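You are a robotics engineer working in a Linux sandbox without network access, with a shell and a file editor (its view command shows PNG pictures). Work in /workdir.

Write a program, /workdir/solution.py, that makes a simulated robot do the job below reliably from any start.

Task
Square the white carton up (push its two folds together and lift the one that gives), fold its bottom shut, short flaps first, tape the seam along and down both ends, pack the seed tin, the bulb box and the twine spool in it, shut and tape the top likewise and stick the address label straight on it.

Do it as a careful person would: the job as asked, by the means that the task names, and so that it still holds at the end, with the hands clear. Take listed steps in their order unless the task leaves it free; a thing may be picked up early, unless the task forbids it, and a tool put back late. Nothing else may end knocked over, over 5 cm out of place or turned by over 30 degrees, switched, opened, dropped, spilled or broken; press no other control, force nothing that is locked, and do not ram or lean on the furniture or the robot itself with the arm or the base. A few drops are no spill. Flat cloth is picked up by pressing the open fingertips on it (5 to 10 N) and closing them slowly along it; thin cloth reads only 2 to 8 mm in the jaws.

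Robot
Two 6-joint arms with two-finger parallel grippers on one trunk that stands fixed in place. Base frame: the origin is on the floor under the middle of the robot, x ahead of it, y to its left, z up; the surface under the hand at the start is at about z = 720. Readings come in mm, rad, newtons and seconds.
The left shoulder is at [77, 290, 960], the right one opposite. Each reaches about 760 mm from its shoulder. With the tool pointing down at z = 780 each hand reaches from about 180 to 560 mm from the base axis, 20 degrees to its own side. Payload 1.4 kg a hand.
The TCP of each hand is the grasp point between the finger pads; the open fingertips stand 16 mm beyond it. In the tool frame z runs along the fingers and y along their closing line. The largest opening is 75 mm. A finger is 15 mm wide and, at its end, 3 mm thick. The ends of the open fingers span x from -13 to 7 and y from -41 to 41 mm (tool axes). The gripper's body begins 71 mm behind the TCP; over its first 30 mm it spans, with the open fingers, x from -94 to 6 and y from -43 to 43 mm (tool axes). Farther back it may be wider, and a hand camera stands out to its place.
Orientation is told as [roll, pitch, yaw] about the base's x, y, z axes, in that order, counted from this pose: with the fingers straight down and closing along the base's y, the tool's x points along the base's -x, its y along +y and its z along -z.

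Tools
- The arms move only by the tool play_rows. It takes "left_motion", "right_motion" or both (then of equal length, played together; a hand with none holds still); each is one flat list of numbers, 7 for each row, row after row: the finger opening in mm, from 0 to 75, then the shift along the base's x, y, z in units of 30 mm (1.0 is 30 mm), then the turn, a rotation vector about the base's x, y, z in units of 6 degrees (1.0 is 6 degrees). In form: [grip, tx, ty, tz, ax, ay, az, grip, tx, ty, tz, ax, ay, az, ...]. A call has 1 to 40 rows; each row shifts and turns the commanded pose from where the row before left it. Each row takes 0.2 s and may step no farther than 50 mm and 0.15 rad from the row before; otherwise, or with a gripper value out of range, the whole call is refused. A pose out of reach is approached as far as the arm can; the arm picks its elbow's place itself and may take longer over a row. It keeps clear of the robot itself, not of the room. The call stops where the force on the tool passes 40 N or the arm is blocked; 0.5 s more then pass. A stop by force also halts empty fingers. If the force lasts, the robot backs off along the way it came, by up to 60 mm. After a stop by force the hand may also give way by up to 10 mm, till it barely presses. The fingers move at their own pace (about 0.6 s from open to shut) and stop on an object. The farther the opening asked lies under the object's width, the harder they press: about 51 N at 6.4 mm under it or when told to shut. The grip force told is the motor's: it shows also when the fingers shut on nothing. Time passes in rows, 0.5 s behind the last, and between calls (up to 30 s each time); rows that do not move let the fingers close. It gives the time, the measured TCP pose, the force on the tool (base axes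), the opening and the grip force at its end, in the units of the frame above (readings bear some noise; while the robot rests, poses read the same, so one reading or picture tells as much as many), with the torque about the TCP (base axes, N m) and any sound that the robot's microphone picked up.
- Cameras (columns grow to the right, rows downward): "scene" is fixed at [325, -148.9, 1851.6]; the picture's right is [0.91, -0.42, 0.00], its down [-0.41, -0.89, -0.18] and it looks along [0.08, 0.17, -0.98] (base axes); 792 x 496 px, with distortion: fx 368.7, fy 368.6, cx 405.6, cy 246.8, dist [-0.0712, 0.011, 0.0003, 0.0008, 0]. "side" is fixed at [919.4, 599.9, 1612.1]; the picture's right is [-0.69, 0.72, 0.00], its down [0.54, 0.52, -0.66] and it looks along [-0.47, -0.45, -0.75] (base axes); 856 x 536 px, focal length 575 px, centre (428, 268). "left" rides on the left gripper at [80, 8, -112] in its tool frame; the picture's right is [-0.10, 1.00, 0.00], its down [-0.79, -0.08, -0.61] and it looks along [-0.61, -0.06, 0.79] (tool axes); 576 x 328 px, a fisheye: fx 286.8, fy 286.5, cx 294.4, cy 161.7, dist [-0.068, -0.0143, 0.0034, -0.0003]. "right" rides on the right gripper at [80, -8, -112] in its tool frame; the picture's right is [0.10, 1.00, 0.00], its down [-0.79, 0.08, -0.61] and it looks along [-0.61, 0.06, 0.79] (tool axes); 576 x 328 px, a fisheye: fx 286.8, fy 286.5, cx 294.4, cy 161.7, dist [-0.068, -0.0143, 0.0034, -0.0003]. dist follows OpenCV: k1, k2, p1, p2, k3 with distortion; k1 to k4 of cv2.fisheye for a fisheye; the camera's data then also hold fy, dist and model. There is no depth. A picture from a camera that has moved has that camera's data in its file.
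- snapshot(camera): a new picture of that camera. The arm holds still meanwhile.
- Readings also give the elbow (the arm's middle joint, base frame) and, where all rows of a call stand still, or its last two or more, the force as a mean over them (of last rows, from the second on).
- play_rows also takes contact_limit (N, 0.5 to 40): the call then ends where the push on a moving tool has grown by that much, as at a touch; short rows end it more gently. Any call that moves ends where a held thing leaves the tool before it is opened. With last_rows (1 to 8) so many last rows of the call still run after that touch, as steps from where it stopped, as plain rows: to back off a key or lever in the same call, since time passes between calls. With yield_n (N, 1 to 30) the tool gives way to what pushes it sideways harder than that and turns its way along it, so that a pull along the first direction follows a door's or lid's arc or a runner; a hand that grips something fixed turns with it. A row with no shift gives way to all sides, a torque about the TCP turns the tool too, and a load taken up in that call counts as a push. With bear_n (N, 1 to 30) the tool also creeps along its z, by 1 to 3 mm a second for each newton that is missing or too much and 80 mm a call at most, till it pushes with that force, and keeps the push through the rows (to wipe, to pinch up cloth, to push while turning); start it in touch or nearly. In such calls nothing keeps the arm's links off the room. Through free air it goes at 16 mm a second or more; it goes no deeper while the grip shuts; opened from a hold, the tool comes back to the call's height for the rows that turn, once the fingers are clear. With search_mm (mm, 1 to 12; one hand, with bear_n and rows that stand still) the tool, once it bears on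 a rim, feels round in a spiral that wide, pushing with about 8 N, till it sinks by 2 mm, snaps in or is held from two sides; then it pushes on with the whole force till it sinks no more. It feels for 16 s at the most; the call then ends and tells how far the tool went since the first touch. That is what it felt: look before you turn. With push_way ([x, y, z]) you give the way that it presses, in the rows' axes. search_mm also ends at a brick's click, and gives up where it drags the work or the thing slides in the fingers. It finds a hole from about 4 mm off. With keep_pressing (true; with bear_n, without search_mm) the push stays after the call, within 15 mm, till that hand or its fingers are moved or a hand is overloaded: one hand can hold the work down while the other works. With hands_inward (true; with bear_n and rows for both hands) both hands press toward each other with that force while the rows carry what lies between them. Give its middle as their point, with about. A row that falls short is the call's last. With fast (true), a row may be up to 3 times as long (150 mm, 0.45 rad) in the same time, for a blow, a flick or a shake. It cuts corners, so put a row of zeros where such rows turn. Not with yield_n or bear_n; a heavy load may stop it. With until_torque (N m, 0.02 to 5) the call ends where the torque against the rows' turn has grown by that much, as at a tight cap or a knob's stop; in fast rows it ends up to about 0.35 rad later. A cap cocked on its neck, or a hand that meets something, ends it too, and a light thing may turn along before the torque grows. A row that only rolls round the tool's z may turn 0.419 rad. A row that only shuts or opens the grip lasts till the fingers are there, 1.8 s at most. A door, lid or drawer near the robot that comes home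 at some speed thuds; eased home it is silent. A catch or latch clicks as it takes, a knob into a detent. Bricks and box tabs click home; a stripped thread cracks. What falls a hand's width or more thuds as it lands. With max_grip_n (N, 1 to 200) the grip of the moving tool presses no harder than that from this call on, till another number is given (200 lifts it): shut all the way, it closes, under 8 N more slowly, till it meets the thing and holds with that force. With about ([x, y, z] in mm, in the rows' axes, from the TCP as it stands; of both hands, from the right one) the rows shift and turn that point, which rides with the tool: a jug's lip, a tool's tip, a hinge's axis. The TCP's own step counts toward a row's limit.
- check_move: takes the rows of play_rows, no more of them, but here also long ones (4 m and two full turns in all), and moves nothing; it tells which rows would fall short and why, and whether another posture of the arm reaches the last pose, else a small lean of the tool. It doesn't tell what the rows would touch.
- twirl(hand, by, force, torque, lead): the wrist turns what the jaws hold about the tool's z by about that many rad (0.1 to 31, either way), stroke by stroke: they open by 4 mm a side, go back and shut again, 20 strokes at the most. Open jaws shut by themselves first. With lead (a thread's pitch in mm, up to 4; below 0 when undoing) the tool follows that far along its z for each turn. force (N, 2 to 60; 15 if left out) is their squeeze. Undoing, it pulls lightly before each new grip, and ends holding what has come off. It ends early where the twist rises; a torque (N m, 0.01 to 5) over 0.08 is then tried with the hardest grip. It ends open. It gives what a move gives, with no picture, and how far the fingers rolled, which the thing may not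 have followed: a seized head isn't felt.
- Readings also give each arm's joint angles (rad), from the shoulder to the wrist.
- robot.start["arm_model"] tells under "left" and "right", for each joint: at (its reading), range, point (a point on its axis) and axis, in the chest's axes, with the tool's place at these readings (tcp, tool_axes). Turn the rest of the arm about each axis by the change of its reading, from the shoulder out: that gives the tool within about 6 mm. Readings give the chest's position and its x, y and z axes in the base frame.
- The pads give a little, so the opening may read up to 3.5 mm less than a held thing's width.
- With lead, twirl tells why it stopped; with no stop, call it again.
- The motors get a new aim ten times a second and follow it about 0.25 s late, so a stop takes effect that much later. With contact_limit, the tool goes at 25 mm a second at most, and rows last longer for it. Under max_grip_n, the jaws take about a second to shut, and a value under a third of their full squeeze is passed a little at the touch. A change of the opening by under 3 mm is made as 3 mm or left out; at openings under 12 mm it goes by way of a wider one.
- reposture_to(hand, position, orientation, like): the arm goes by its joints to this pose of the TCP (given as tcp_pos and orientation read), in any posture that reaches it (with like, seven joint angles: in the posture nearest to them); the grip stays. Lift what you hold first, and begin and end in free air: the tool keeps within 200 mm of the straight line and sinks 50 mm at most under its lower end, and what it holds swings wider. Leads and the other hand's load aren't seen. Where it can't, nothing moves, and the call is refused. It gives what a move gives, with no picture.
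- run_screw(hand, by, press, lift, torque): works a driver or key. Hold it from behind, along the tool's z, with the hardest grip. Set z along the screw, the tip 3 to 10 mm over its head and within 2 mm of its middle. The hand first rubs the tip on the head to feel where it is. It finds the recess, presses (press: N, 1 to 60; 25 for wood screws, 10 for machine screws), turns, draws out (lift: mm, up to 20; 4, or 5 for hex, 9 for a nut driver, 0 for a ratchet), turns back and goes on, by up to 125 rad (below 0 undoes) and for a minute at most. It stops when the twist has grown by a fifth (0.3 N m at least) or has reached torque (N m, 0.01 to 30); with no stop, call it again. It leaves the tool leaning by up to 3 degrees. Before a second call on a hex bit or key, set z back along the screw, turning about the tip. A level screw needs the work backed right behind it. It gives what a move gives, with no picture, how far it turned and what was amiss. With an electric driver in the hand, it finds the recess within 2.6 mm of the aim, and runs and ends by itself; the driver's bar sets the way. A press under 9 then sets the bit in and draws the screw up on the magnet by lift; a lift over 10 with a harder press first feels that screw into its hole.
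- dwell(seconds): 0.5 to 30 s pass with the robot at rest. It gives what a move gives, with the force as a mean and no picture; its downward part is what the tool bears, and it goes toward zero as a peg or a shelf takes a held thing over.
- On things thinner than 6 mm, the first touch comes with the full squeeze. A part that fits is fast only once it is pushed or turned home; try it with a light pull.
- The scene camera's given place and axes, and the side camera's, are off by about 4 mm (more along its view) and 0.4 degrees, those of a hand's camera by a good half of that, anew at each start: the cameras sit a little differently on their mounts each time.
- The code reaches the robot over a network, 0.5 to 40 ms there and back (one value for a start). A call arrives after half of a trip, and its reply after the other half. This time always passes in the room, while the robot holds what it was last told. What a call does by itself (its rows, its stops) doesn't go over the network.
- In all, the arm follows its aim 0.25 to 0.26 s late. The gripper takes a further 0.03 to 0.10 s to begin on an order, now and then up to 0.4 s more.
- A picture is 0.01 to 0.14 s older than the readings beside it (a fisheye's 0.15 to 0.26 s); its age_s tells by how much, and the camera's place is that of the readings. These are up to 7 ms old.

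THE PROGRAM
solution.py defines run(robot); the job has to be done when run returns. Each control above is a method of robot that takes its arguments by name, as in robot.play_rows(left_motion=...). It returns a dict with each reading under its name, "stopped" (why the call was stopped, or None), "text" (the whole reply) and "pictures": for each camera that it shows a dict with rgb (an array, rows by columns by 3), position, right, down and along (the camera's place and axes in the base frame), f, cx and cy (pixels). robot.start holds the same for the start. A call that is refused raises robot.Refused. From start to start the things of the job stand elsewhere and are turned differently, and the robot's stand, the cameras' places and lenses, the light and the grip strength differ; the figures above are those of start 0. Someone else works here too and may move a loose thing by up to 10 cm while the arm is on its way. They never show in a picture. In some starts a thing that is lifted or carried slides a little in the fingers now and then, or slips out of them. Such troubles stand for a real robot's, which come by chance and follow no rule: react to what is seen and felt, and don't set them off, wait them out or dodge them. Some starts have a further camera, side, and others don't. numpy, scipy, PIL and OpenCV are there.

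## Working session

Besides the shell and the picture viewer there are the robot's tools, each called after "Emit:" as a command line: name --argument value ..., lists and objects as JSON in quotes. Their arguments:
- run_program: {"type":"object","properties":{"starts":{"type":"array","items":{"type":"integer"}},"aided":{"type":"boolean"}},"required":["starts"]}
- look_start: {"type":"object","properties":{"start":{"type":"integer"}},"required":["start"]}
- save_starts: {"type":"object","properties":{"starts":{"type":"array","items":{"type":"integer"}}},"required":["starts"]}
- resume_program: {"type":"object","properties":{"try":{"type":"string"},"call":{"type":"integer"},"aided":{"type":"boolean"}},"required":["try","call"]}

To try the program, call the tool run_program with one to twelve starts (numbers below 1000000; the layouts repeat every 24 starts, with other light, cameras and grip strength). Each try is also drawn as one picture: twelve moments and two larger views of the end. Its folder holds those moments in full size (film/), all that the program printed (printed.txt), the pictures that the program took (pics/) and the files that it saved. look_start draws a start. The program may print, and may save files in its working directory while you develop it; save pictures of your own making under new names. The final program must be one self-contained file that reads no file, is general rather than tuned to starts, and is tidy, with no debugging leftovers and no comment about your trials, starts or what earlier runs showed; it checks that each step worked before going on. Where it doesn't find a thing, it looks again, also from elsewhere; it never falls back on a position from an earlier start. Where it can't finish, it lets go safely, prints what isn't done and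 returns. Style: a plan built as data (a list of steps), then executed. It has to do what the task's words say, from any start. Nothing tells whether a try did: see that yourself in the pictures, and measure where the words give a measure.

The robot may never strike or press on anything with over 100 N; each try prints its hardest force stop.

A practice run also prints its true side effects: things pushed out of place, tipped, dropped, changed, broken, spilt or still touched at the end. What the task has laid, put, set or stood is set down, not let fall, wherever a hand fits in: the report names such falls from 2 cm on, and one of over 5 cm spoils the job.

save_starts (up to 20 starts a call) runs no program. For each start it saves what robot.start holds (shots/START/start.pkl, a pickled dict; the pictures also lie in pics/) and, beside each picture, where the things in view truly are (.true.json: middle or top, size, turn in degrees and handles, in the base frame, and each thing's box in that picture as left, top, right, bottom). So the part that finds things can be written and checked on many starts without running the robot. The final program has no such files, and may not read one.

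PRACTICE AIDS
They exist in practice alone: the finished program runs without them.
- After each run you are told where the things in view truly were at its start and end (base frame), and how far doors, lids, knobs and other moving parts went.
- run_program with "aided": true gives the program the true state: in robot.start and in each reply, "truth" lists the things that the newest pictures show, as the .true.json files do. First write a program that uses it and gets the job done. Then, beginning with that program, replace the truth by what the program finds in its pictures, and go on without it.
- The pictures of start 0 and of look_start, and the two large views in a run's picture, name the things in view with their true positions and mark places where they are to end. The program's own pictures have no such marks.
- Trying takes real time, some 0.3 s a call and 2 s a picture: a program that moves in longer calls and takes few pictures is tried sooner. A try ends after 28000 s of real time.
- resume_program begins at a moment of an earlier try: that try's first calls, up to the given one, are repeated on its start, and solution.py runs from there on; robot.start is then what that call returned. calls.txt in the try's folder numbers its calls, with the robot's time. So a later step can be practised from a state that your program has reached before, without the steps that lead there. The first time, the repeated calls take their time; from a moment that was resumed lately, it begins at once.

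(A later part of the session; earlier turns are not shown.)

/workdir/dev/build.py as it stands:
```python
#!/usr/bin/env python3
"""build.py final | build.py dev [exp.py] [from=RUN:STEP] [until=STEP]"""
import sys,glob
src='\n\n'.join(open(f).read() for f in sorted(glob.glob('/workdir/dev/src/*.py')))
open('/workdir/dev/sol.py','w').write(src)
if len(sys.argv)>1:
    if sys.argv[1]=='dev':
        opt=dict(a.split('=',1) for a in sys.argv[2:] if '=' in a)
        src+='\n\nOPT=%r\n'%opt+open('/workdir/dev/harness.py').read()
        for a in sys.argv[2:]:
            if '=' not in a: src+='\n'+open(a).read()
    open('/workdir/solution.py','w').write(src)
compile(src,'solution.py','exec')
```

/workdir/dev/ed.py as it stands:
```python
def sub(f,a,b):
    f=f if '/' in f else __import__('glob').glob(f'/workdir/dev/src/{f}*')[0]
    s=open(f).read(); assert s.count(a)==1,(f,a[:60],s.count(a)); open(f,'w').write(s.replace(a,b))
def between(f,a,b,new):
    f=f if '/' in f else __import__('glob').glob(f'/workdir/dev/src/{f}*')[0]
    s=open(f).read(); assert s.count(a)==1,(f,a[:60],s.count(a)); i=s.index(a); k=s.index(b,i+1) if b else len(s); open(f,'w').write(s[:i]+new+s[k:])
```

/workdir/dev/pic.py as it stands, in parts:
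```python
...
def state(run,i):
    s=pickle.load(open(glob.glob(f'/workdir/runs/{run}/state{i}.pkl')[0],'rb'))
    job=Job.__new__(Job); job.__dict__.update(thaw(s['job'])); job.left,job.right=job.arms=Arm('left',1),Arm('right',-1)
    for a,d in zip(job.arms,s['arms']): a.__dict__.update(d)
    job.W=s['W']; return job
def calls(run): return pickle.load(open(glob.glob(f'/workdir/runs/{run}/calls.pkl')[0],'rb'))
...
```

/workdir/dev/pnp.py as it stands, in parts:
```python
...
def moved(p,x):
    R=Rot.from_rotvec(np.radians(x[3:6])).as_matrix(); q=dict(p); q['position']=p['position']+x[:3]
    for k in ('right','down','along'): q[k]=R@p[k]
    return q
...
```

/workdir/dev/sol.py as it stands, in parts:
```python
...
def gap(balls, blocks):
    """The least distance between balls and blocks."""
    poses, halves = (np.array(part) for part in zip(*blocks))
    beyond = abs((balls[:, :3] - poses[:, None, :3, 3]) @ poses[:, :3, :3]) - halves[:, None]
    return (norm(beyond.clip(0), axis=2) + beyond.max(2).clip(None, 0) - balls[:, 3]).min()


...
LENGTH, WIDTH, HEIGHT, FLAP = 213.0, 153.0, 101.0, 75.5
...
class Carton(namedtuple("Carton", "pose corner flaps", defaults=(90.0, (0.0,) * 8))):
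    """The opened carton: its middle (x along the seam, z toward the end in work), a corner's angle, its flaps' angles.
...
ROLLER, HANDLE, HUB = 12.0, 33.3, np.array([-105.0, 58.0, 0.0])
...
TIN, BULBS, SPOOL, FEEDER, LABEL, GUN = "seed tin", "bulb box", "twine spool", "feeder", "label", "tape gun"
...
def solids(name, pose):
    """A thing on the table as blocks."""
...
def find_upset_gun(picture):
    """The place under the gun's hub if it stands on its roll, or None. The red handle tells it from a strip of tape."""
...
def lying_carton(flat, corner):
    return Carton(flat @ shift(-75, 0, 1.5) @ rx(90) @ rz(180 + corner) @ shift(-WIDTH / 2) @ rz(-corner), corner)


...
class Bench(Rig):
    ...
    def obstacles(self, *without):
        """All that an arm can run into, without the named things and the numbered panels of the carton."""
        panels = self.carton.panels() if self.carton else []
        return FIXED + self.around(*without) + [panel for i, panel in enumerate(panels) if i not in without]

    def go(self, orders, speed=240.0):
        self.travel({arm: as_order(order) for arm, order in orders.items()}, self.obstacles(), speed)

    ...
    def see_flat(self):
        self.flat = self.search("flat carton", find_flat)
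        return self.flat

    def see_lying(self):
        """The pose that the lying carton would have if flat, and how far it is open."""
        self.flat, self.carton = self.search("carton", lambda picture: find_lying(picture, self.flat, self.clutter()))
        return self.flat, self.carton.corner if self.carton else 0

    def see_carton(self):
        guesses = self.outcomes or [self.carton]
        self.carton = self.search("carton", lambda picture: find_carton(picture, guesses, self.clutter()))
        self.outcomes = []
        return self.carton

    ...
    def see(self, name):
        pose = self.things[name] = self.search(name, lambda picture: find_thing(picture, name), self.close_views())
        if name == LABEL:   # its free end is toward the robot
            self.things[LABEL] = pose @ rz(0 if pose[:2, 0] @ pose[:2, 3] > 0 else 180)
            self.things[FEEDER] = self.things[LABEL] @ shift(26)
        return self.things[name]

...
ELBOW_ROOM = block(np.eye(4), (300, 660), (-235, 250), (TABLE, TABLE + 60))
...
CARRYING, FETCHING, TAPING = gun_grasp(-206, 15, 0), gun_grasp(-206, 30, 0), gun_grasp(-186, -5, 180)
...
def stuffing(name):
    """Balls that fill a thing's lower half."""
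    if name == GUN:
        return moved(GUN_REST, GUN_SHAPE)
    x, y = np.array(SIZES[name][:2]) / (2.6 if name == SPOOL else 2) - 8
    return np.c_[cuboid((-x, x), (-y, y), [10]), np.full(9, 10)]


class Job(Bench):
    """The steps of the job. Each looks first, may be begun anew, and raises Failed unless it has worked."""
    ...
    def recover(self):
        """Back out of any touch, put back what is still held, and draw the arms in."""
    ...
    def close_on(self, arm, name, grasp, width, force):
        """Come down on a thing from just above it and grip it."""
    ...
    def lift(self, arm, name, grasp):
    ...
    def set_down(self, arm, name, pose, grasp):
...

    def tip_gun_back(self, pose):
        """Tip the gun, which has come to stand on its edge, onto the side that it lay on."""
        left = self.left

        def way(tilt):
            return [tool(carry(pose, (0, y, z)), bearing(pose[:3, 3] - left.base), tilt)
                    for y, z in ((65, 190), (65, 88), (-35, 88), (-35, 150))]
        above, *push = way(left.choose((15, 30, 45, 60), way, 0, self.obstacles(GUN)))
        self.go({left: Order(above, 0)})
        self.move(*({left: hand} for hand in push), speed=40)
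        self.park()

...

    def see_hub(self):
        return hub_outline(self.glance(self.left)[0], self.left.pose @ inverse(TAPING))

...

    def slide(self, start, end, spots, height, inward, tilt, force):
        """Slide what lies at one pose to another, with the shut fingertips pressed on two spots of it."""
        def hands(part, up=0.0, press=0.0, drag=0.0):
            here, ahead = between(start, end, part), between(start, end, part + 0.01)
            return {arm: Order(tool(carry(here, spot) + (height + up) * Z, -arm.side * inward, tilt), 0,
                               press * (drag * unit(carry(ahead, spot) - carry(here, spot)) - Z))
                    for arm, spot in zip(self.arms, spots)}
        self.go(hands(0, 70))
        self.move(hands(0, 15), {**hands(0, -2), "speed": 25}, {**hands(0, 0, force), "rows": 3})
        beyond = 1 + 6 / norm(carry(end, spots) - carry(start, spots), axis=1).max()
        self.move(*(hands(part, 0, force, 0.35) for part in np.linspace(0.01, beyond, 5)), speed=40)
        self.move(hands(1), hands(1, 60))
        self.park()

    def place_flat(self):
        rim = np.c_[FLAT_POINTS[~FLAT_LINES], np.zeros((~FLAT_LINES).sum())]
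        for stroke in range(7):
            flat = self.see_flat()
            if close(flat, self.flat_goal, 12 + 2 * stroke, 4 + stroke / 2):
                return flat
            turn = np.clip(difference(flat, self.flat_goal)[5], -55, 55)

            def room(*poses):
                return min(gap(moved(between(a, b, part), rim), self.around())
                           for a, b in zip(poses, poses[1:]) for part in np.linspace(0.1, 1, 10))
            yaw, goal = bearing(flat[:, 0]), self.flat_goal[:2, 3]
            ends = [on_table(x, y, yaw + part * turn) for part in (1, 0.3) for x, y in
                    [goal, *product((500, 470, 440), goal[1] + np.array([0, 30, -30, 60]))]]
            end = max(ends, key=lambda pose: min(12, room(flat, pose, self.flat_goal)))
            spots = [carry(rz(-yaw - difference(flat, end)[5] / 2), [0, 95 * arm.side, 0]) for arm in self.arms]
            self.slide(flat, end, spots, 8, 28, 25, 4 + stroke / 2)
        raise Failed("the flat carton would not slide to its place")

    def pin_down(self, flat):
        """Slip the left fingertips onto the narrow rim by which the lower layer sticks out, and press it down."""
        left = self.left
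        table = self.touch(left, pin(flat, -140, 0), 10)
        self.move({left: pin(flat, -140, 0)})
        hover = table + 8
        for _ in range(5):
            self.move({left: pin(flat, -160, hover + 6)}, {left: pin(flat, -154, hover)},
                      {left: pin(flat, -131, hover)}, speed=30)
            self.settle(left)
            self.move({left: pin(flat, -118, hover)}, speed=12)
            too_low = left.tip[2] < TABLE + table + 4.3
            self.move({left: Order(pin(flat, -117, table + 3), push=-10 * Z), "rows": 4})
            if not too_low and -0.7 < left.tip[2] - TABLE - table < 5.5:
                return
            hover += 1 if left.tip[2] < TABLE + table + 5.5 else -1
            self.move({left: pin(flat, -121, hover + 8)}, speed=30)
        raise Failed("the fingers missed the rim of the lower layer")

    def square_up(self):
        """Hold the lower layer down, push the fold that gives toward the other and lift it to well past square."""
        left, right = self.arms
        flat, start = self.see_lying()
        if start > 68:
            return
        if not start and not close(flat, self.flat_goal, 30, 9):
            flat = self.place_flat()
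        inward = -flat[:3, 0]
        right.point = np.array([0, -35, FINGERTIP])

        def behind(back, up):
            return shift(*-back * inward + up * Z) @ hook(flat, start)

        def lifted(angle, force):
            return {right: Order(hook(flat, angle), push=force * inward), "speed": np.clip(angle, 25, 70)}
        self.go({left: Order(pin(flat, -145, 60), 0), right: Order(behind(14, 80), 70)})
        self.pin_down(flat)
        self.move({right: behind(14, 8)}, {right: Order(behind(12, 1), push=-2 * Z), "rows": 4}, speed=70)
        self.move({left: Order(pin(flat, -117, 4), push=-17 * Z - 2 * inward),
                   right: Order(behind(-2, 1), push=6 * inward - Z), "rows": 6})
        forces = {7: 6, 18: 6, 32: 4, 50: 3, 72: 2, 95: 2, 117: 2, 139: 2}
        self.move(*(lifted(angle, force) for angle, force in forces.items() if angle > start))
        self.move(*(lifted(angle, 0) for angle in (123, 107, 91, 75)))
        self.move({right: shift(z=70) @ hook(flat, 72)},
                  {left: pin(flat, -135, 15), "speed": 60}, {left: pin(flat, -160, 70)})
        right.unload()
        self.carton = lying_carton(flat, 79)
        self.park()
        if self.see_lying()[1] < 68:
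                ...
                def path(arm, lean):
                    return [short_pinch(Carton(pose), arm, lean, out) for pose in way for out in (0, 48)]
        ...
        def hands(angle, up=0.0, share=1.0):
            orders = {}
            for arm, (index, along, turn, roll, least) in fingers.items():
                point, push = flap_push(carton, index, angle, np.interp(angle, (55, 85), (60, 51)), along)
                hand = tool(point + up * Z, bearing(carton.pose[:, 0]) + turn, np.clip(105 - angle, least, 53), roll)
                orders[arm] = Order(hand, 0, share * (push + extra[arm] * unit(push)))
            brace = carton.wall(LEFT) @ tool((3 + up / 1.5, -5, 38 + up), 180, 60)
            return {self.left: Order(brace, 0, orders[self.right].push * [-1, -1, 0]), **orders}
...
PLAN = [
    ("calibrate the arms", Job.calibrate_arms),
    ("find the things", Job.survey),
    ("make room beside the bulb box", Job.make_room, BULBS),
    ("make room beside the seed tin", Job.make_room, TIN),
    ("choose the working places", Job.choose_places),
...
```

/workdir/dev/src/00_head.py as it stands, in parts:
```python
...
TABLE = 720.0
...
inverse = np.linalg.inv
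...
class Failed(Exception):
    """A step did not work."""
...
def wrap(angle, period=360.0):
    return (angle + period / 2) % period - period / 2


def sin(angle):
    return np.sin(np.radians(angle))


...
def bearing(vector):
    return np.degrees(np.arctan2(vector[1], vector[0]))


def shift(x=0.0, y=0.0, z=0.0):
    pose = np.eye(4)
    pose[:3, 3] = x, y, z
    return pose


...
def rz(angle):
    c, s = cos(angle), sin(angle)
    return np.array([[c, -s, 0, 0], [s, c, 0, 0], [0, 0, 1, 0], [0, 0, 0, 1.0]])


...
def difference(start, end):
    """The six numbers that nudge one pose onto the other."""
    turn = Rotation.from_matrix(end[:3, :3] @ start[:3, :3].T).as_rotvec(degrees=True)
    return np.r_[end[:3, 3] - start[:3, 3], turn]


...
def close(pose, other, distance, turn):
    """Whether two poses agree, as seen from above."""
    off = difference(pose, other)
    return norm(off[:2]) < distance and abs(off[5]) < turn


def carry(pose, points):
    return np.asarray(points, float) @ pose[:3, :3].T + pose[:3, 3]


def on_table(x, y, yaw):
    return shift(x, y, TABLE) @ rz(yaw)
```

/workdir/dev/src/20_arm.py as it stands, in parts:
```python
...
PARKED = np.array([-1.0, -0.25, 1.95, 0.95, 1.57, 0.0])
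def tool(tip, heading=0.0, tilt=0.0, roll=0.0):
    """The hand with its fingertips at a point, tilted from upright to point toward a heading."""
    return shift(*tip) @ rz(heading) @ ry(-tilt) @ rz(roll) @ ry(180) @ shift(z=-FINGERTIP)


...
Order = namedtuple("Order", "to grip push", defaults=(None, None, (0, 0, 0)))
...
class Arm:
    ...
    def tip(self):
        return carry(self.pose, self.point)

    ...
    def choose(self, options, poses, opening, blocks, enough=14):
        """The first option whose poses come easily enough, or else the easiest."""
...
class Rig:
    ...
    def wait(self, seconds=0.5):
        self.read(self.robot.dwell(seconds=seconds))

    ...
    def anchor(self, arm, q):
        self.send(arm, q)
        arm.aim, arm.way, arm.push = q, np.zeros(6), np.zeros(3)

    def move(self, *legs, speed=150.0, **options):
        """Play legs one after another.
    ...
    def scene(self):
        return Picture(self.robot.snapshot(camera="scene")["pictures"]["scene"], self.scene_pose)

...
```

View /workdir/runs/104_start136/film.png

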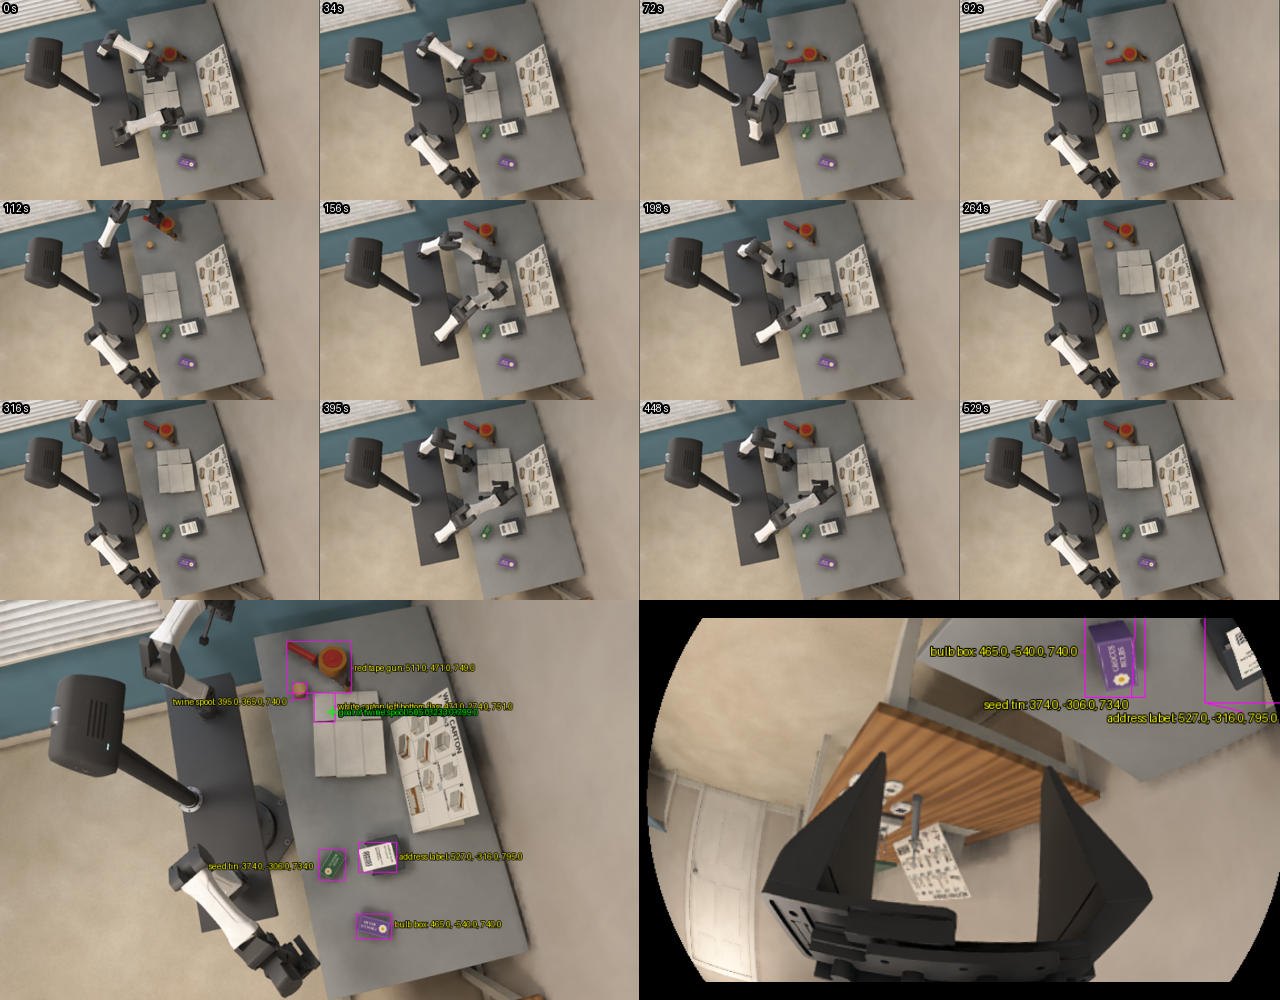

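View /workdir/runs/104_start140/film.png

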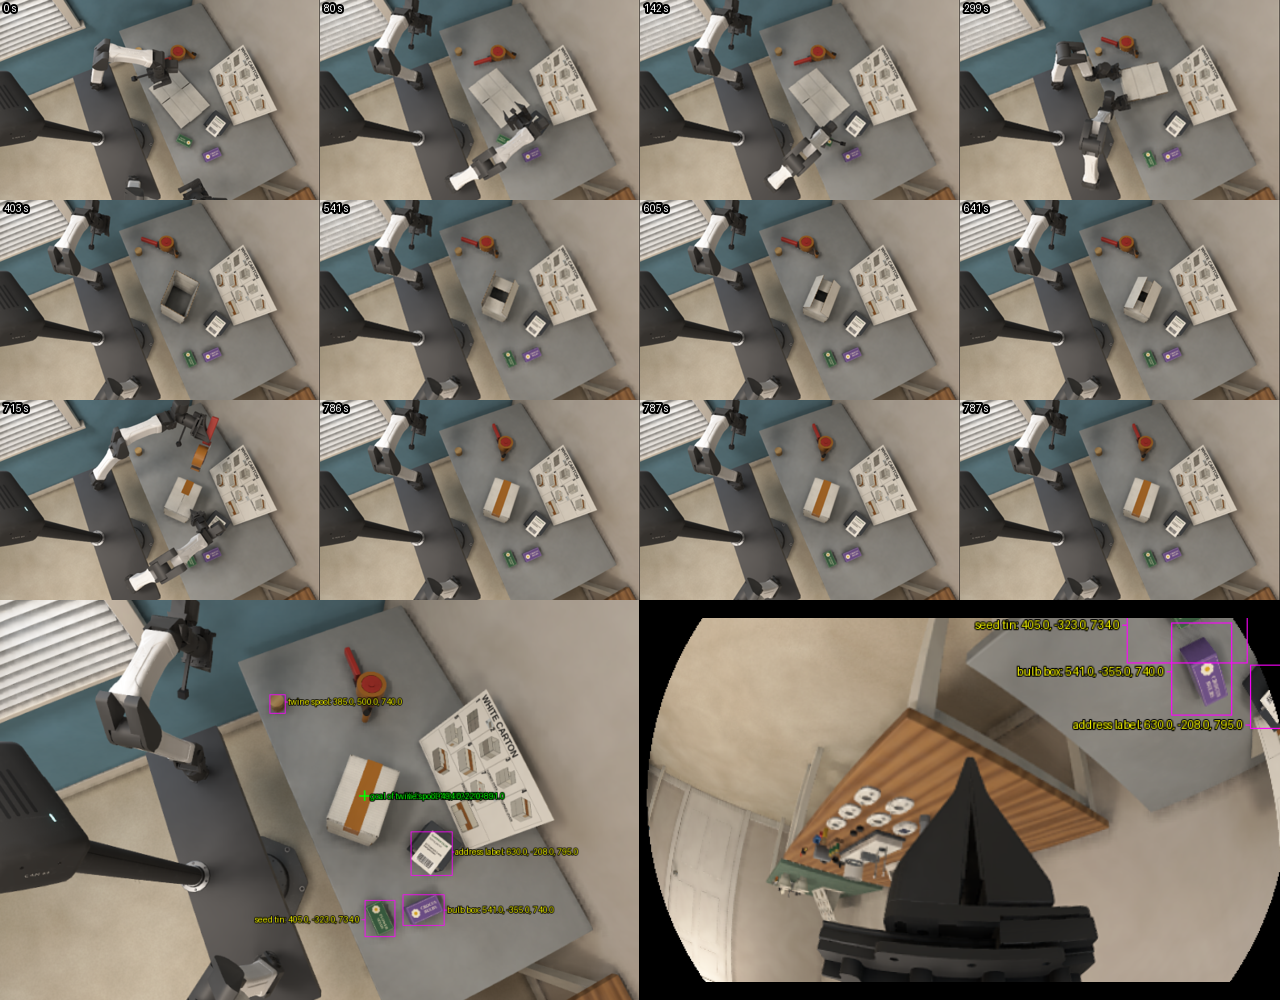

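```bash
cd /workdir/dev && python3 - <<'E'
from ed import *
sub('55','''    def slide(self, start, end, spots, height, inward, tilt, force):''','''    def slide(self, start, end, spots, height, inward, tilt, force, above=70.0):''')
sub('55','''        self.go(hands(0, 70))
        self.move(hands(0, 15), {**hands(0, -2), "speed": 25}''','''        self.go(hands(0, above))
        self.move({**hands(0, 15), "speed": 70}, {**hands(0, -2), "speed": 25}''')
sub('55','''    def place_flat(self):
''','''    def place_flat(self):
        """Slide the lying carton to where both hands can open it; if it is a little open, that presses it flat."""
''')
sub('55','''            flat = self.see_flat()
            if close(flat, self.flat_goal, 12 + 2 * stroke, 4 + stroke / 2):
                return flat
''','''            flat, corner = self.see_lying()
            if close(flat, self.flat_goal, 12 + 2 * stroke + corner / 2, 4 + stroke / 2):
                return flat, corner
''')
sub('55','''            self.slide(flat, end, spots, 8, 28, 25, 4 + stroke / 2)
''','''            self.flat, self.carton = between(flat, end, 0.7), None
            self.slide(flat, end, spots, 8, 28, 25, 4 + stroke / 2, 70 + WIDTH * sin(corner))
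''')
sub('55','''        if not start and not close(flat, self.flat_goal, 30, 9):
            flat = self.place_flat()
''','''        if not close(flat, self.flat_goal, 30 + start / 2, 9 + start / 6):
            flat, start = self.place_flat()
''')
E
python3 build.py dev until=8 retry=6; cat sq; for r in 099_start100 099_start101; do grep -E "pin_down|square_up|touch" ../runs/$r/trace.txt | head -12 | cut -c1-150; done
```

```text
#!/bin/bash
sed 's/  */ /g; s/\[ /[/g; s/ \]/]/g; s/\. / /g; s/\.\]/]/g; s/-0\([] ]\)/0\1/g' | cut -c1-${W:-200}
148 253s square_up 16 l [409. 192. 780.] lag[ 0. -4.  0.] a2 w0 r [458. -93. 797.] lag[1. 2. 3.] a1 w70
149 256s touch 2 l [412. 188. 718.] lag[ 2. -1.  2.] a1 w0
150 257s pin_down 4 l [415. 188. 721.] lag[-1. -1. -2.] a1 w0
151 260s pin_down 7 l [425. 182. 728.] lag[-2.  2. -2.] a1 w0
153 262s pin_down 8 l [423. 183. 726.] lag[0. 1. 1.] a0 w0
155 264s pin_down 8 l [423. 183. 727.] lag[-0.  1. -1.] a0 w0
157 267s pin_down 9 l [433. 180. 725.] lag[3. 1. 1.] a0 w0
158 268s pin_down 11 l [430. 181. 721.] lag[ 6. -0.  1.] a1 w0
159 271s square_up 18 r [455. -90. 719.] lag[4. 1. 2.] a1 w70
160 273s square_up 19 l [427. 180. 719.] lag[9. 1. 5.] a2 w0 r [460. -76. 721.] lag[ 3.  1. -0.] a1 w70
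162 284s square_up 21 r [535. 172. 825.] lag[ -6.   4. -21.] a2 w70
163 287s square_up 23 r [490.  31. 855.] lag[ 1. -1.  3.] a1 w70
105 183s square_up 16 l [392. 108. 780.] lag[-0. -1.  0.] a1 w0 r [ 490. -158.  795.] lag[4. 1. 5.] a1 w70
106 186s touch 2 l [396. 104. 722.] lag[ 2.  2. -2.] a1 w0
107 187s pin_down 4 l [398. 105. 723.] lag[-0.  2. -3.] a1 w0
108 190s pin_down 7 l [404. 105. 730.] lag[ 2.  1. -0.] a0 w0
110 192s pin_down 8 l [405. 104. 729.] lag[1. 2. 0.] a0 w0
112 194s pin_down 8 l [406. 104. 730.] lag[0. 2. 0.] a0 w0
114 196s pin_down 8 l [404. 105. 729.] lag[2. 1. 1.] a0 w0
116 198s pin_down 8 l [403. 107. 728.] lag[ 3. -0.  2.] a1 w0
117 200s pin_down 9 l [418. 106. 729.] lag[ 1. -0.  1.] a0 w0
118 202s pin_down 11 l [414. 105. 723.] lag[ 6. -0.  2.] a2 w0
119 205s square_up 18 r [ 491. -157.  719.] lag[3. 2. 2.] a1 w70
120 207s square_up 19 l [414. 104. 722.] lag[6. 1. 2.] a2 w0 r [ 491. -140.  720.] lag[ 4. -1.  1.] a1 w71
```

Emit:
run_program --starts '[136,139,140]' --aided true

```text
start 136: the program ran to its end; ended at 244 s after 128 calls; force stops 0; side effects: none; picture: runs/105_start136/film.png
truly, at the start (base frame, mm): white carton middle [403.0, 30.0, 722.0], turned -95.0 degrees; seed tin middle [374.0, -306.0, 734.0], turned 46.0 degrees; white carton inside top [358.0, 34.0, 798.0], turned -95.0 degrees; bulb box middle [465.0, -540.0, 740.0], turned 153.0 degrees; twine spool middle [395.0, 365.0, 740.0], turned 92.0 degrees; address label middle [527.0, -316.0, 795.0], turned -89.0 degrees; white carton left bottom flap middle [321.0, 68.0, 728.0], turned to 0.0 degrees (shut 90.0, open 0.0); white carton front bottom flap middle [314.0, 38.0, 722.0], turned to 0.0 degrees (shut 90.0, open 0.0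); white carton left wall middle [405.0, 60.0, 728.0], turned to 2.0 degrees (shut 90.0, open 0.0); white carton right bottom flap middle [302.0, -141.0, 724.0], turned to -0.0 degrees (shut 90.0, open 0.0); white carton back wall middle [389.0, -119.0, 731.0], turned to 178.0 degrees (shut 90.0, open 0.0); white carton back bottom flap middle [301.0, -111.0, 731.0], turned to 0.0 degrees (shut 90.0, open 0.0); white carton left top flap middle [490.0, 53.0, 728.0], turned to 0.0 degrees (shut 90.0, open 0.0); white carton back top flap middle [478.0, -127.0, 731.0], turned to 0.0 degrees (shut 90.0, open 0.0); white carton front top flap middle [491.0, 23.0, 722.0], turned to 0.0 degrees (shut 90.0, open 0.0); label feeder middle [553.0, -316.0, 757.0], turned -89.0 degrees
truly, at the end (base frame, mm): white carton middle [531.0, 116.0, 722.0], turned -92.0 degrees; seed tin middle [374.0, -306.0, 734.0], turned 46.0 degrees; white carton inside top [486.0, 118.0, 799.0], turned -92.0 degrees; bulb box middle [465.0, -540.0, 740.0], turned 153.0 degrees; twine spool middle [395.0, 365.0, 740.0], turned 92.0 degrees; address label middle [527.0, -316.0, 795.0], turned -89.0 degrees; red tape gun middle [512.0, 474.0, 749.0], turned -44.0 degrees
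truly, parts that move: white carton left bottom flap turns from 90 (shut) to 0 (open) degrees: 0 at the start, 0 to 0.1 on the way, 0.1 at the end; white carton front bottom flap turns from 90 (shut) to 0 (open) degrees: 0 at the start, 0 to 0.2 on the way, -0 at the end; white carton left wall turns from 90 (shut) to 0 (open) degrees: 2 at the start, 2 to 135 on the way, 77.6 at the end; white carton right bottom flap turns from 90 (shut) to 0 (open) degrees: -0 at the start, -0 to -0 on the way, -0 at the end; white carton back wall turns from 90 (shut) to 0 (open) degrees: 178 at the start, 45 to 178 on the way, 102.4 at the end; white carton back bottom flap turns from 90 (shut) to 0 (open) degrees: 0 at the start, 0 to 0 on the way, 0 at the end; white carton left top flap turns from 90 (shut) to 0 (open) degrees: 0 at the start, 0 to 0 on the way, 0 at the end; white carton back top flap turns from 90 (shut) to 0 (open) degrees: 0 at the start, 0 to 0 on the way, 0 at the end

start 139: the program ran to its end; ended at 249 s after 143 calls; force stops 0; side effects: none; picture: runs/105_start139/film.png
truly, at the start (base frame, mm): white carton middle [504.0, 105.0, 722.0], turned -86.0 degrees; seed tin middle [418.0, -224.0, 734.0], turned -169.0 degrees; white carton inside top [460.0, 102.0, 798.0], turned -86.0 degrees; bulb box middle [420.0, -497.0, 740.0], turned 85.0 degrees; twine spool middle [372.0, 350.0, 740.0], turned 73.0 degrees; address label middle [603.0, -346.0, 795.0], turned -91.0 degrees; white carton left bottom flap middle [417.0, 129.0, 728.0], turned to 0.0 degrees (shut 90.0, open 0.0); white carton front bottom flap middle [416.0, 99.0, 722.0], turned to 0.0 degrees (shut 90.0, open 0.0); white carton left wall middle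 [502.0, 135.0, 728.0], turned to 2.0 degrees (shut 90.0, open 0.0); white carton back bottom flap middle [427.0, -51.0, 731.0], turned to 0.0 degrees (shut 90.0, open 0.0); white carton back wall middle [515.0, -44.0, 731.0], turned to 178.0 degrees (shut 90.0, open 0.0); white carton left top flap middle [587.0, 141.0, 728.0], turned to 0.0 degrees (shut 90.0, open 0.0); white carton front top flap middle [593.0, 112.0, 722.0], turned to 0.0 degrees (shut 90.0, open 0.0); red tape gun middle [578.0, 308.0, 749.0], turned 2.0 degrees; white carton back top flap middle [604.0, -38.0, 731.0], turned to 0.0 degrees (shut 90.0, open 0.0)
truly, at the end (base frame, mm): white carton middle [538.0, 117.0, 722.0], turned -91.0 degrees; seed tin middle [401.0, -326.0, 734.0], turned 90.0 degrees; white carton inside top [493.0, 118.0, 799.0], turned -91.0 degrees; bulb box middle [420.0, -497.0, 740.0], turned 85.0 degrees; twine spool middle [372.0, 350.0, 740.0], turned 73.0 degrees; address label middle [603.0, -346.0, 795.0], turned -91.0 degrees; red tape gun middle [433.0, 462.0, 749.0], turned -30.0 degrees; white carton left bottom flap middle [455.0, 210.0, 797.0], turned to 0.0 degrees (shut 90.0, open 0.0)
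truly, parts that move: white carton left bottom flap turns from 90 (shut) to 0 (open) degrees: 0 at the start, 0 to 0 on the way, 0 at the end; white carton front bottom flap turns from 90 (shut) to 0 (open) degrees: 0 at the start, 0 to 0.2 on the way, -0 at the end; white carton left wall turns from 90 (shut) to 0 (open) degrees: 2 at the start, 2 to 135 on the way, 77.7 at the end; white carton back bottom flap turns from 90 (shut) to 0 (open) degrees: 0 at the start, 0 to 0 on the way, 0 at the end; white carton back wall turns from 90 (shut) to 0 (open) degrees: 178 at the start, 45 to 178 on the way, 102.3 at the end; white carton left top flap turns from 90 (shut) to 0 (open) degrees: 0 at the start, 0 to 0 on the way, 0 at the end; white carton front top flap turns from 90 (shut) to 0 (open) degrees: 0 at the start, 0 to 0.1 on the way, 0.1 at the end; white carton back top flap turns from 90 (shut) to 0 (open) degrees: 0 at the start, 0 to 0 on the way, 0 at the end

start 140: the program ran to its end; ended at 259 s after 141 calls; force stops 0; side effects: none; picture: runs/105_start140/film.png
truly, at the start (base frame, mm): seed tin middle [421.0, -210.0, 734.0], turned 130.0 degrees; white carton inside top [450.0, 133.0, 798.0], turned -75.0 degrees; bulb box middle [541.0, -355.0, 740.0], turned -1.0 degrees; twine spool middle [385.0, 500.0, 740.0], turned 27.0 degrees; address label middle [630.0, -208.0, 795.0], turned -64.0 degrees; white carton left bottom flap middle [404.0, 152.0, 728.0], turned to 0.0 degrees (shut 90.0, open 0.0); white carton front bottom flap middle [408.0, 122.0, 722.0], turned to 0.0 degrees (shut 90.0, open 0.0); white carton left wall middle [486.0, 174.0, 728.0], turned to 2.0 degrees (shut 90.0, open 0.0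); white carton back bottom flap middle [446.0, -23.0, 731.0], turned to 0.0 degrees (shut 90.0, open 0.0); white carton left top flap middle [568.0, 195.0, 728.0], turned to 0.0 degrees (shut 90.0, open 0.0); white carton front top flap middle [579.0, 167.0, 722.0], turned to 0.0 degrees (shut 90.0, open 0.0); white carton back wall middle [532.0, 0.0, 731.0], turned to 178.0 degrees (shut 90.0, open 0.0); white carton right bottom flap middle [457.0, -51.0, 724.0], turned to -0.0 degrees (shut 90.0, open 0.0); white carton back top flap middle [618.0, 22.0, 731.0], turned to 0.0 degrees (shut 90.0, open 0.0); red tape gun middle [603.0, 364.0, 749.0], turned -5.0 degrees
truly, at the end (base frame, mm): seed tin middle [405.0, -323.0, 734.0], turned -90.0 degrees; white carton inside top [502.0, 161.0, 799.0], turned -99.0 degrees; bulb box middle [541.0, -355.0, 740.0], turned -1.0 degrees; twine spool middle [385.0, 500.0, 740.0], turned 27.0 degrees; address label middle [630.0, -208.0, 795.0], turned -64.0 degrees; white carton left bottom flap middle [477.0, 256.0, 797.0], turned to 0.0 degrees (shut 90.0, open 0.0)
truly, parts that move: white carton left bottom flap turns from 90 (shut) to 0 (open) degrees: 0 at the start, 0 to 0 on the way, 0 at the end; white carton front bottom flap turns from 90 (shut) to 0 (open) degrees: 0 at the start, 0 to 0 on the way, -0 at the end; white carton left wall turns from 90 (shut) to 0 (open) degrees: 2 at the start, 2 to 135 on the way, 76.8 at the end; white carton back bottom flap turns from 90 (shut) to 0 (open) degrees: 0 at the start, 0 to 0 on the way, 0 at the end; white carton left top flap turns from 90 (shut) to 0 (open) degrees: 0 at the start, 0 to 0 on the way, 0 at the end; white carton front top flap turns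 from 90 (shut) to 0 (open) degrees: 0 at the start, 0 to 0 on the way, 0 at the end; white carton back wall turns from 90 (shut) to 0 (open) degrees: 178 at the start, 45 to 178 on the way, 103.2 at the end; white carton right bottom flap turns from 90 (shut) to 0 (open) degrees: -0 at the start, -0 to -0 on the way, -0 at the end
```

```bash
cd /workdir/dev && cat > d35.py <<'E'
from pic import *
import os,re
for r in sorted(glob.glob('/workdir/runs/099_*/state8.pkl')+glob.glob('/workdir/runs/10[5-9]_*/state8.pkl')):
    run=os.path.basename(os.path.dirname(r)); j=state(run,7); k=state(run,8); flat=j.flat; C={c[0]:c for c in calls(run)}; out=[]; z0=None
    for l in open(f'/workdir/runs/{run}/trace.txt'):
        m=re.match(r'(\d+) \d+s (touch|pin_down|square_up) (\d+)',l)
        if not m or (m[2]=='touch' and z0 is not None and 'square_up' in last and int(lastn)>20): continue
        if m[2]=='touch' and ' l [' not in l: continue
        n=int(m[1]); a=j.left; a.joints=np.delete(C[n][3]['left_joint angles'],2); a.way=np.zeros(6); t=carry(inverse(flat),a.tip); last,lastn=m[2],m[3]
        if m[2]=='touch': z0=t[2]; out.append(f'T{z0:.1f}')
        elif z0 is not None and (m[2]=='square_up' and int(m[3])in(19,21,22,23) or m[2]=='pin_down' and int(m[3])>=9): out.append(f'{t[1]:.0f}/{t[2]-z0:.1f}')
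    print(run,*out,'moved',difference(flat,k.flat)[[0,1,5]].round())
E
python3 d35.py
```

```text
099_start100 T-1.7 -120/7.1 -123/2.4 -126/0.3 -128/-1.5 -129/-2.6 moved [12. 22.  3.]
099_start101 T1.7 -119/7.4 -123/1.0 -123/0.7 moved [21. 45. -2.]
099_start102 T-1.2 -121/5.8 -123/2.8 -125/1.3 -125/0.7 -126/0.5 moved [ 8. 15.  4.]
099_start103 T0.5 -120/6.1 -122/1.9 -123/1.1 -122/1.1 -122/1.1 moved [5. 8. 1.]
099_start110 T0.0 -119/8.4 -121/1.5 -125/-1.4 -125/-1.4 -125/-0.8 T0.6 -127/5.8 -130/2.2 -132/0.4 -126/0.8 -126/0.7 moved [12. 22.  4.]
099_start112 T-0.7 -120/7.0 -123/1.5 -125/0.5 -124/0.8 -124/0.9 moved [8. 6. 1.]
099_start113 T-0.9 -120/7.7 -123/1.9 -125/0.7 -124/0.4 -124/0.3 moved [7. 9. 1.]
099_start114 T-0.8 -121/6.0 -123/2.4 -125/0.8 -124/1.0 -124/0.9 moved [ 9. 17.  4.]
099_start116 T-0.3 -120/6.6 -122/2.5 -124/0.9 -124/0.7 -125/0.0 moved [10.  6.  2.]
099_start117 T-1.4 -121/6.0 -122/2.1 -124/0.8 -124/0.8 -123/1.1 moved [ 8. 16.  3.]
099_start119 T-0.2 -121/6.2 -123/2.1 -125/0.4 -124/0.4 -124/0.3 moved [9. 5. 2.]
105_start136 T0.0 -132/7.3 -130/9.2 -131/7.8 -121/6.8 -122/2.3 -124/0.3 -123/0.4 -123/-0.1 moved [8. 3. 1.]
105_start139 T-0.7 -131/7.3 -130/9.1 -130/8.7 -130/8.9 -120/7.4 -122/2.2 -124/0.7 -123/0.3 -123/0.3 moved [9. 7. 2.]
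105_start140 T-0.1 -131/8.5 -121/6.0 -122/2.1 -125/0.4 -124/0.0 -123/0.1 moved [ 4. 12.  2.]
```

```bash
cd /workdir/dev && python3 - <<'E'
from ed import *
between('55','''    def tip_gun_back(self''','''    def see_hub''','''    def push_gun(self, tips, blocks):
        """Take the shut left fingertips along some points, of which the first and the last are above the gun."""
        left = self.left

        def way(posture):
            return [tool(tip, bearing(tip - left.base), *posture) for tip in tips]
        above, *push = way(left.choose(product((15, 30, 42, 54, 65), (0, 90, -90)), way, 0, blocks, 8))
        self.go({left: Order(above, 0)})
        self.move(*({left: hand} for hand in push), speed=40)
        self.park()

    def swing_gun(self):
        """Push the gun's handle round its hub, toward the shoulder."""
        pose = self.things[GUN]
        turn = np.clip(wrap(bearing(carry(pose, HUB) - self.left.base) - bearing(pose[:, 0])), -65, 65)
        way = [(0, 38, 110), (0, 38, 20), (0, 12, 20), (0.33, 12, 20), (0.67, 12, 20), (1, 12, 20), (1, 30, 110)]
        tips = [carry(pose @ shift(*HUB) @ rz(part * turn), (-240, HANDLE + np.sign(turn) * aside, up) - HUB)
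                for part, aside, up in way]
        self.push_gun(tips, self.obstacles(GUN) + solids(GUN, pose)[2:])

    def grip_gun(self, grasp):
        self.go({self.left: Order(self.things[GUN] @ grasp @ shift(z=-85), 60)})
        self.close_on(self.left, GUN, grasp, 22, 200)

    def ready_gun(self, wanted=None):
        """Take the gun to its parking place, where every grasp is in reach, unless it lies well for the wanted one."""
        def ease(grasp):
            return self.left.ease([self.things[GUN] @ shift(z=up) @ grasp for up in (0, 65)], 60, self.obstacles(GUN))
        upset = find_upset_gun(self.scene())
        if upset is not None:   # tip it back onto the side that it lay on
            self.push_gun(carry(upset, [(0, 65, 190), (0, 65, 88), (0, -35, 88), (0, -35, 150)]), self.obstacles(GUN))
        in_the_way = gap(moved(self.see(GUN), stuffing(GUN)), [ELBOW_ROOM]) < 0
        if wanted is not None and ease(wanted) > 0 and not in_the_way:
            return
        for swings in range(4):
            grasp = max((CARRYING, FETCHING, TAPING), key=lambda grasp: min(0, ease(grasp)))
            if ease(grasp) > -6 * swings - 3:
                self.grip_gun(grasp)
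                self.lift(self.left, GUN, grasp)
                self.set_down(self.left, GUN, self.gun_park, grasp)
                self.park()
                self.see(GUN)
                return
            self.swing_gun()
            self.see(GUN)
        raise Failed("the tape gun is out of reach")

''')
sub('55','''sticks out, and press it down."""''','''sticks out, and press it down.

        Tell at what height they rest on the bare table.
        """''')
sub('55','''< 5.5:
                return
''','''< 5.5:
                return TABLE + table
''')
sub('55','''        self.pin_down(flat)
''','''        table = self.pin_down(flat)
''')
sub('55','''push=-17 * Z - 2 * inward),
                   right: Order(behind(-2, 1), push=6 * inward - Z), "rows": 6})
''','''push=flat[:3, :3] @ (2, 2, -17)),
                   right: Order(behind(-2, 1), push=6 * inward - Z), "rows": 6})
        if left.tip[2] < table - 0.8 - self.failures / 2:
            raise Failed("the fingers slipped off the rim of the lower layer")
''')
E
python3 build.py; python3 - <<'E'
from pic import *
j=state('105_start140',7); j.flat=None; L=j.left
class T(Job):
    def go(s,*a,**k): pass
    def move(s,*l,**k): s.tilt=round(np.degrees(np.arccos(-l[0][s.left][2,2])))
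    def park(s): pass
j.__class__=T; j.things.pop(SPOOL)
for x,y in ((500,450),(560,310),(620,480),(650,430),(700,450)):
    row=[]
    for yaw in (45,90,135,180,-135,-110,-90,-45):
        P=j.things[GUN]=on_table(x,y,yaw)@shift(141,-50)
        e=max(round(L.ease([P@shift(z=z)@g for z in (0,65)],60,j.obstacles(GUN))) for g in (CARRYING,FETCHING,TAPING))
        if e<-3:
            try: j.swing_gun(); e=f'{e}:tilt{j.tilt}'
            except Failed: e=f'{e}:NO'
        row.append(f'{yaw}={e}')
    print((x,y),*row)
E
tail -22 ../runs/104_start140/calls.txt | tr '\n' ';'
cat > exp_swing.py <<'E'
_rg=Job.ready_gun; FIRST=[1]
def rg(j,*a):
    if FIRST:
        FIRST.pop(); j.wait()
        for arm in j.arms: j.anchor(arm,arm.joints); arm.grip=0
        j.things.pop(GUN); j.carton=Carton(on_table(494,22,46)@shift(z=HEIGHT/2+FLAP),90,(90,)*4+(0,)*4); j.recover(); j.see_carton()
    _rg(j,*a)
PLAN[5]=(PLAN[5][0],rg)
E
sed -i 's/j.recover(); j.see_carton()/j.park(); j.see_carton()/' exp_swing.py; python3 build.py dev exp_swing.py from=105_start140:5 until=6 retry=3
```

```text
(500, 450) 45=13 90=13 135=-17:tilt15 180=-62:tilt15 -135=-38:tilt15 -110=13 -90=13 -45=13
(560, 310) 45=13 90=13 135=-64:tilt30 180=-115:tilt30 -135=-52:tilt15 -110=-11:tilt15 -90=13 -45=13
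(620, 480) 45=13 90=-66:tilt30 135=-189:tilt42 180=-242:tilt42 -135=-212:tilt42 -110=-163:tilt42 -90=-115:tilt30 -45=13
(650, 430) 45=13 90=-117:tilt30 135=-230:tilt42 180=-275:NO -135=-233:tilt42 -110=-180:tilt42 -90=-129:tilt30 -45=13
(700, 450) 45=-21:tilt30 90=-207:tilt42 135=-334:tilt65 180=-385:NO -135=-341:tilt65 -110=-283:tilt54 -90=-227:tilt54 -45=-63:tilt30
337 769.8 s play_rows;338 770.5 s reposture_to;339 771.3 s reposture_to;340 772.6 s play_rows;341 774.5 s play_rows;342 775.9 s play_rows;343 777.8 s play_rows;344 783.5 s play_rows;345 784.2 s reposture_to;346 784.9 s reposture_to;347 785.0 s snapshot;348 785.2 s snapshot;349 785.4 s snapshot;350 785.7 s snapshot;351 785.8 s snapshot;352 786.1 s snapshot;353 786.3 s snapshot;354 786.5 s snapshot;355 786.7 s snapshot;356 787.0 s snapshot;357 787.1 s snapshot;358 787.4 s snapshot;
```

Emit:
resume_program --try "104_start140" --call 358 --aided true

```text
start 140: the program ran to its end; ended at 845 s after 30 calls; force stops 0; side effects: none; picture: runs/106_start140/film.png
truly, at the start (base frame, mm): seed tin middle [421.0, -210.0, 734.0], turned 130.0 degrees; white carton inside top [450.0, 133.0, 798.0], turned -75.0 degrees; bulb box middle [541.0, -355.0, 740.0], turned -1.0 degrees; twine spool middle [385.0, 500.0, 740.0], turned 27.0 degrees; address label middle [630.0, -208.0, 795.0], turned -64.0 degrees; white carton left bottom flap middle [404.0, 152.0, 728.0], turned to 0.0 degrees (shut 90.0, open 0.0); white carton front bottom flap middle [408.0, 122.0, 722.0], turned to 0.0 degrees (shut 90.0, open 0.0); white carton left wall middle [486.0, 174.0, 728.0], turned to 2.0 degrees (shut 90.0, open 0.0); white carton back bottom flap middle [446.0, -23.0, 731.0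], turned to 0.0 degrees (shut 90.0, open 0.0); white carton left top flap middle [568.0, 195.0, 728.0], turned to 0.0 degrees (shut 90.0, open 0.0); white carton front top flap middle [579.0, 167.0, 722.0], turned to 0.0 degrees (shut 90.0, open 0.0); white carton back wall middle [532.0, 0.0, 731.0], turned to 178.0 degrees (shut 90.0, open 0.0); white carton right bottom flap middle [457.0, -51.0, 724.0], turned to -0.0 degrees (shut 90.0, open 0.0); white carton back top flap middle [618.0, 22.0, 731.0], turned to 0.0 degrees (shut 90.0, open 0.0); red tape gun middle [603.0, 364.0, 749.0], turned -5.0 degrees
truly, at the end (base frame, mm): seed tin middle [405.0, -323.0, 734.0], turned -90.0 degrees; white carton inside top [494.0, 22.0, 891.0], turned -134.0 degrees; bulb box middle [541.0, -355.0, 740.0], turned -1.0 degrees; twine spool middle [385.0, 500.0, 740.0], turned 27.0 degrees; address label middle [630.0, -208.0, 795.0], turned -64.0 degrees
truly, parts that move: white carton left bottom flap turns from 90 (shut) to 0 (open) degrees: 0 at the start, 0 to 114.8 on the way, 90 at the end; white carton front bottom flap turns from 90 (shut) to 0 (open) degrees: 0 at the start, -5.1 to 90.3 on the way, 90.2 at the end; white carton left wall turns from 90 (shut) to 0 (open) degrees: 2 at the start, 2 to 135 on the way, 89.6 at the end; white carton back bottom flap turns from 90 (shut) to 0 (open) degrees: 0 at the start, -6.3 to 90.3 on the way, 90.3 at the end; white carton left top flap turns from 90 (shut) to 0 (open) degrees: 0 at the start, 0 to 0 on the way, 0 at the end; white carton front top flap turns from 90 (shut) to 0 (open) degrees: 0 at the start, -0.2 to 7.1 on the way, 1 at the end; white carton back wall turns from 90 (shut) to 0 (open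) degrees: 178 at the start, 45 to 178 on the way, 90.4 at the end; white carton right bottom flap turns from 90 (shut) to 0 (open) degrees: -0 at the start, -0.6 to 120.9 on the way, 90 at the end
```

```bash
cd /workdir/dev && cut -c1-200 ../runs/106_start140/log.txt; cut -c1-120 ../runs/106_start140/trace.txt | ./sq
```

```text
[88 135s] == step 5 lay the tape gun ready
[92 790s] carton [493.  25.] 46.0 c 90 [90 90 90 90] [28] | inside [492.  25. 891.] y-134.0
[94 790s] see [718. 454.] -94 | 
[100 812s] see [667. 426.] -42 | 
[117 844s] see [565. 491.] -44 | 
[118 845s] == end 6
95 796s push_gun 7 l [743 552 823] lag[4 0 7] a1 w0
97 808s push_gun 8 l [609 487 828] lag[-1 1 2] a0 w0
98 811s push_gun 9 l [220 540 996] lag[-3 -2 -3] a2 w0
101 816s grip_gun 1 l [579 480 804] lag[3 0 4] a1 w60
102 818s close_on 3 l [601 464 761] lag[1 -2 0] a0 w60
104 820s close_on 4 l [600 463 758] lag[2 -2 3] a0 w60
106 822s close_on 4 l [602 463 761] lag[0 -1 0] a0 w60
108 825s close_on 5 l [611 452 737] lag[3 -1 -2] a0 w60
109 827s close_on 8 l [614 452 736] lag[0 -1 -1] a0 w22
110 830s lift 9 l [613 452 798] lag[0 -1 2] a0 w22
111 832s set_down 2 l [514 521 794] lag[3 1 6] a1 w22
112 833s set_down 3 l [513 521 746] lag[4 1 3] a1 w22
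113 835s set_down 5 l [512 521 737] lag[5 1 -4] a1 w22
114 838s set_down 9 l [521 526 804] lag[-4 -4 -4] a1 w50
115 843s ready_gun 16 l [220 537 994] lag[-3 1 -1] a1 w50
```

```bash
cd /workdir/dev && cat > exp_sq.py <<'E'
_sq=Job.square_up; FIRST=[1]
def sq(j,*a):
    if FIRST:
        FIRST.pop(); j.wait()
        for arm in j.arms: j.anchor(arm,PARKED); arm.grip=round(arm.width)
        j.carton=lying_carton(j.flat,79)
    _sq(j,*a)
PLAN[7]=(PLAN[7][0],sq)
E
python3 build.py dev exp_sq.py from=105_start136:7 until=9 retry=6
```

```text
(no output)
```

Emit:
resume_program --try "104_start136" --call 238 --aided true

```text
start 136: the program ran to its end; ended at 721 s after 57 calls; force stops 0; side effects: none; picture: runs/107_start136/film.png
truly, at the start (base frame, mm): white carton middle [403.0, 30.0, 722.0], turned -95.0 degrees; seed tin middle [374.0, -306.0, 734.0], turned 46.0 degrees; white carton inside top [358.0, 34.0, 798.0], turned -95.0 degrees; bulb box middle [465.0, -540.0, 740.0], turned 153.0 degrees; twine spool middle [395.0, 365.0, 740.0], turned 92.0 degrees; address label middle [527.0, -316.0, 795.0], turned -89.0 degrees; white carton left bottom flap middle [321.0, 68.0, 728.0], turned to 0.0 degrees (shut 90.0, open 0.0); white carton front bottom flap middle [314.0, 38.0, 722.0], turned to 0.0 degrees (shut 90.0, open 0.0); white carton left wall middle [405.0, 60.0, 728.0], turned to 2.0 degrees (shut 90.0, open 0.0); white carton right bottom flap middle [302.0, -141.0, 724.0], turned to -0.0 degrees (shut 90.0, open 0.0); white carton back wall middle [389.0, -119.0, 731.0], turned to 178.0 degrees (shut 90.0, open 0.0); white carton back bottom flap middle [301.0, -111.0, 731.0], turned to 0.0 degrees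 (shut 90.0, open 0.0); white carton left top flap middle [490.0, 53.0, 728.0], turned to 0.0 degrees (shut 90.0, open 0.0); white carton back top flap middle [478.0, -127.0, 731.0], turned to 0.0 degrees (shut 90.0, open 0.0); white carton front top flap middle [491.0, 23.0, 722.0], turned to 0.0 degrees (shut 90.0, open 0.0); label feeder middle [553.0, -316.0, 757.0], turned -89.0 degrees
truly, at the end (base frame, mm): white carton middle [378.0, 9.0, 846.0], turned -87.0 degrees; seed tin middle [374.0, -306.0, 734.0], turned 46.0 degrees; white carton inside top [455.0, 13.0, 891.0], turned -87.0 degrees; bulb box middle [465.0, -540.0, 740.0], turned 153.0 degrees; twine spool middle [395.0, 365.0, 740.0], turned 92.0 degrees; address label middle [527.0, -316.0, 795.0], turned -89.0 degrees; red tape gun middle [512.0, 472.0, 749.0], turned -43.0 degrees
truly, parts that move: white carton left bottom flap turns from 90 (shut) to 0 (open) degrees: 0 at the start, -0.4 to 1.3 on the way, 1.3 at the end; white carton front bottom flap turns from 90 (shut) to 0 (open) degrees: 0 at the start, -0.1 to 0.8 on the way, 0.5 at the end; white carton left wall turns from 90 (shut) to 0 (open) degrees: 2 at the start, 2 to 135 on the way, 86.1 at the end; white carton right bottom flap turns from 90 (shut) to 0 (open) degrees: -0 at the start, -0.1 to 0.9 on the way, 0.1 at the end; white carton back wall turns from 90 (shut) to 0 (open) degrees: 178 at the start, 45 to 178 on the way, 93.9 at the end; white carton back bottom flap turns from 90 (shut) to 0 (open) degrees: 0 at the start, 0 to 0.7 on the way, 0.7 at the end; white carton left top flap turns from 90 (shut) to 0 (open) degrees: 0 at the start, 0 to 0 on the way, -0 at the end; white carton back top flap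 turns from 90 (shut) to 0 (open) degrees: 0 at the start, 0 to 0 on the way, 0 at the end
```

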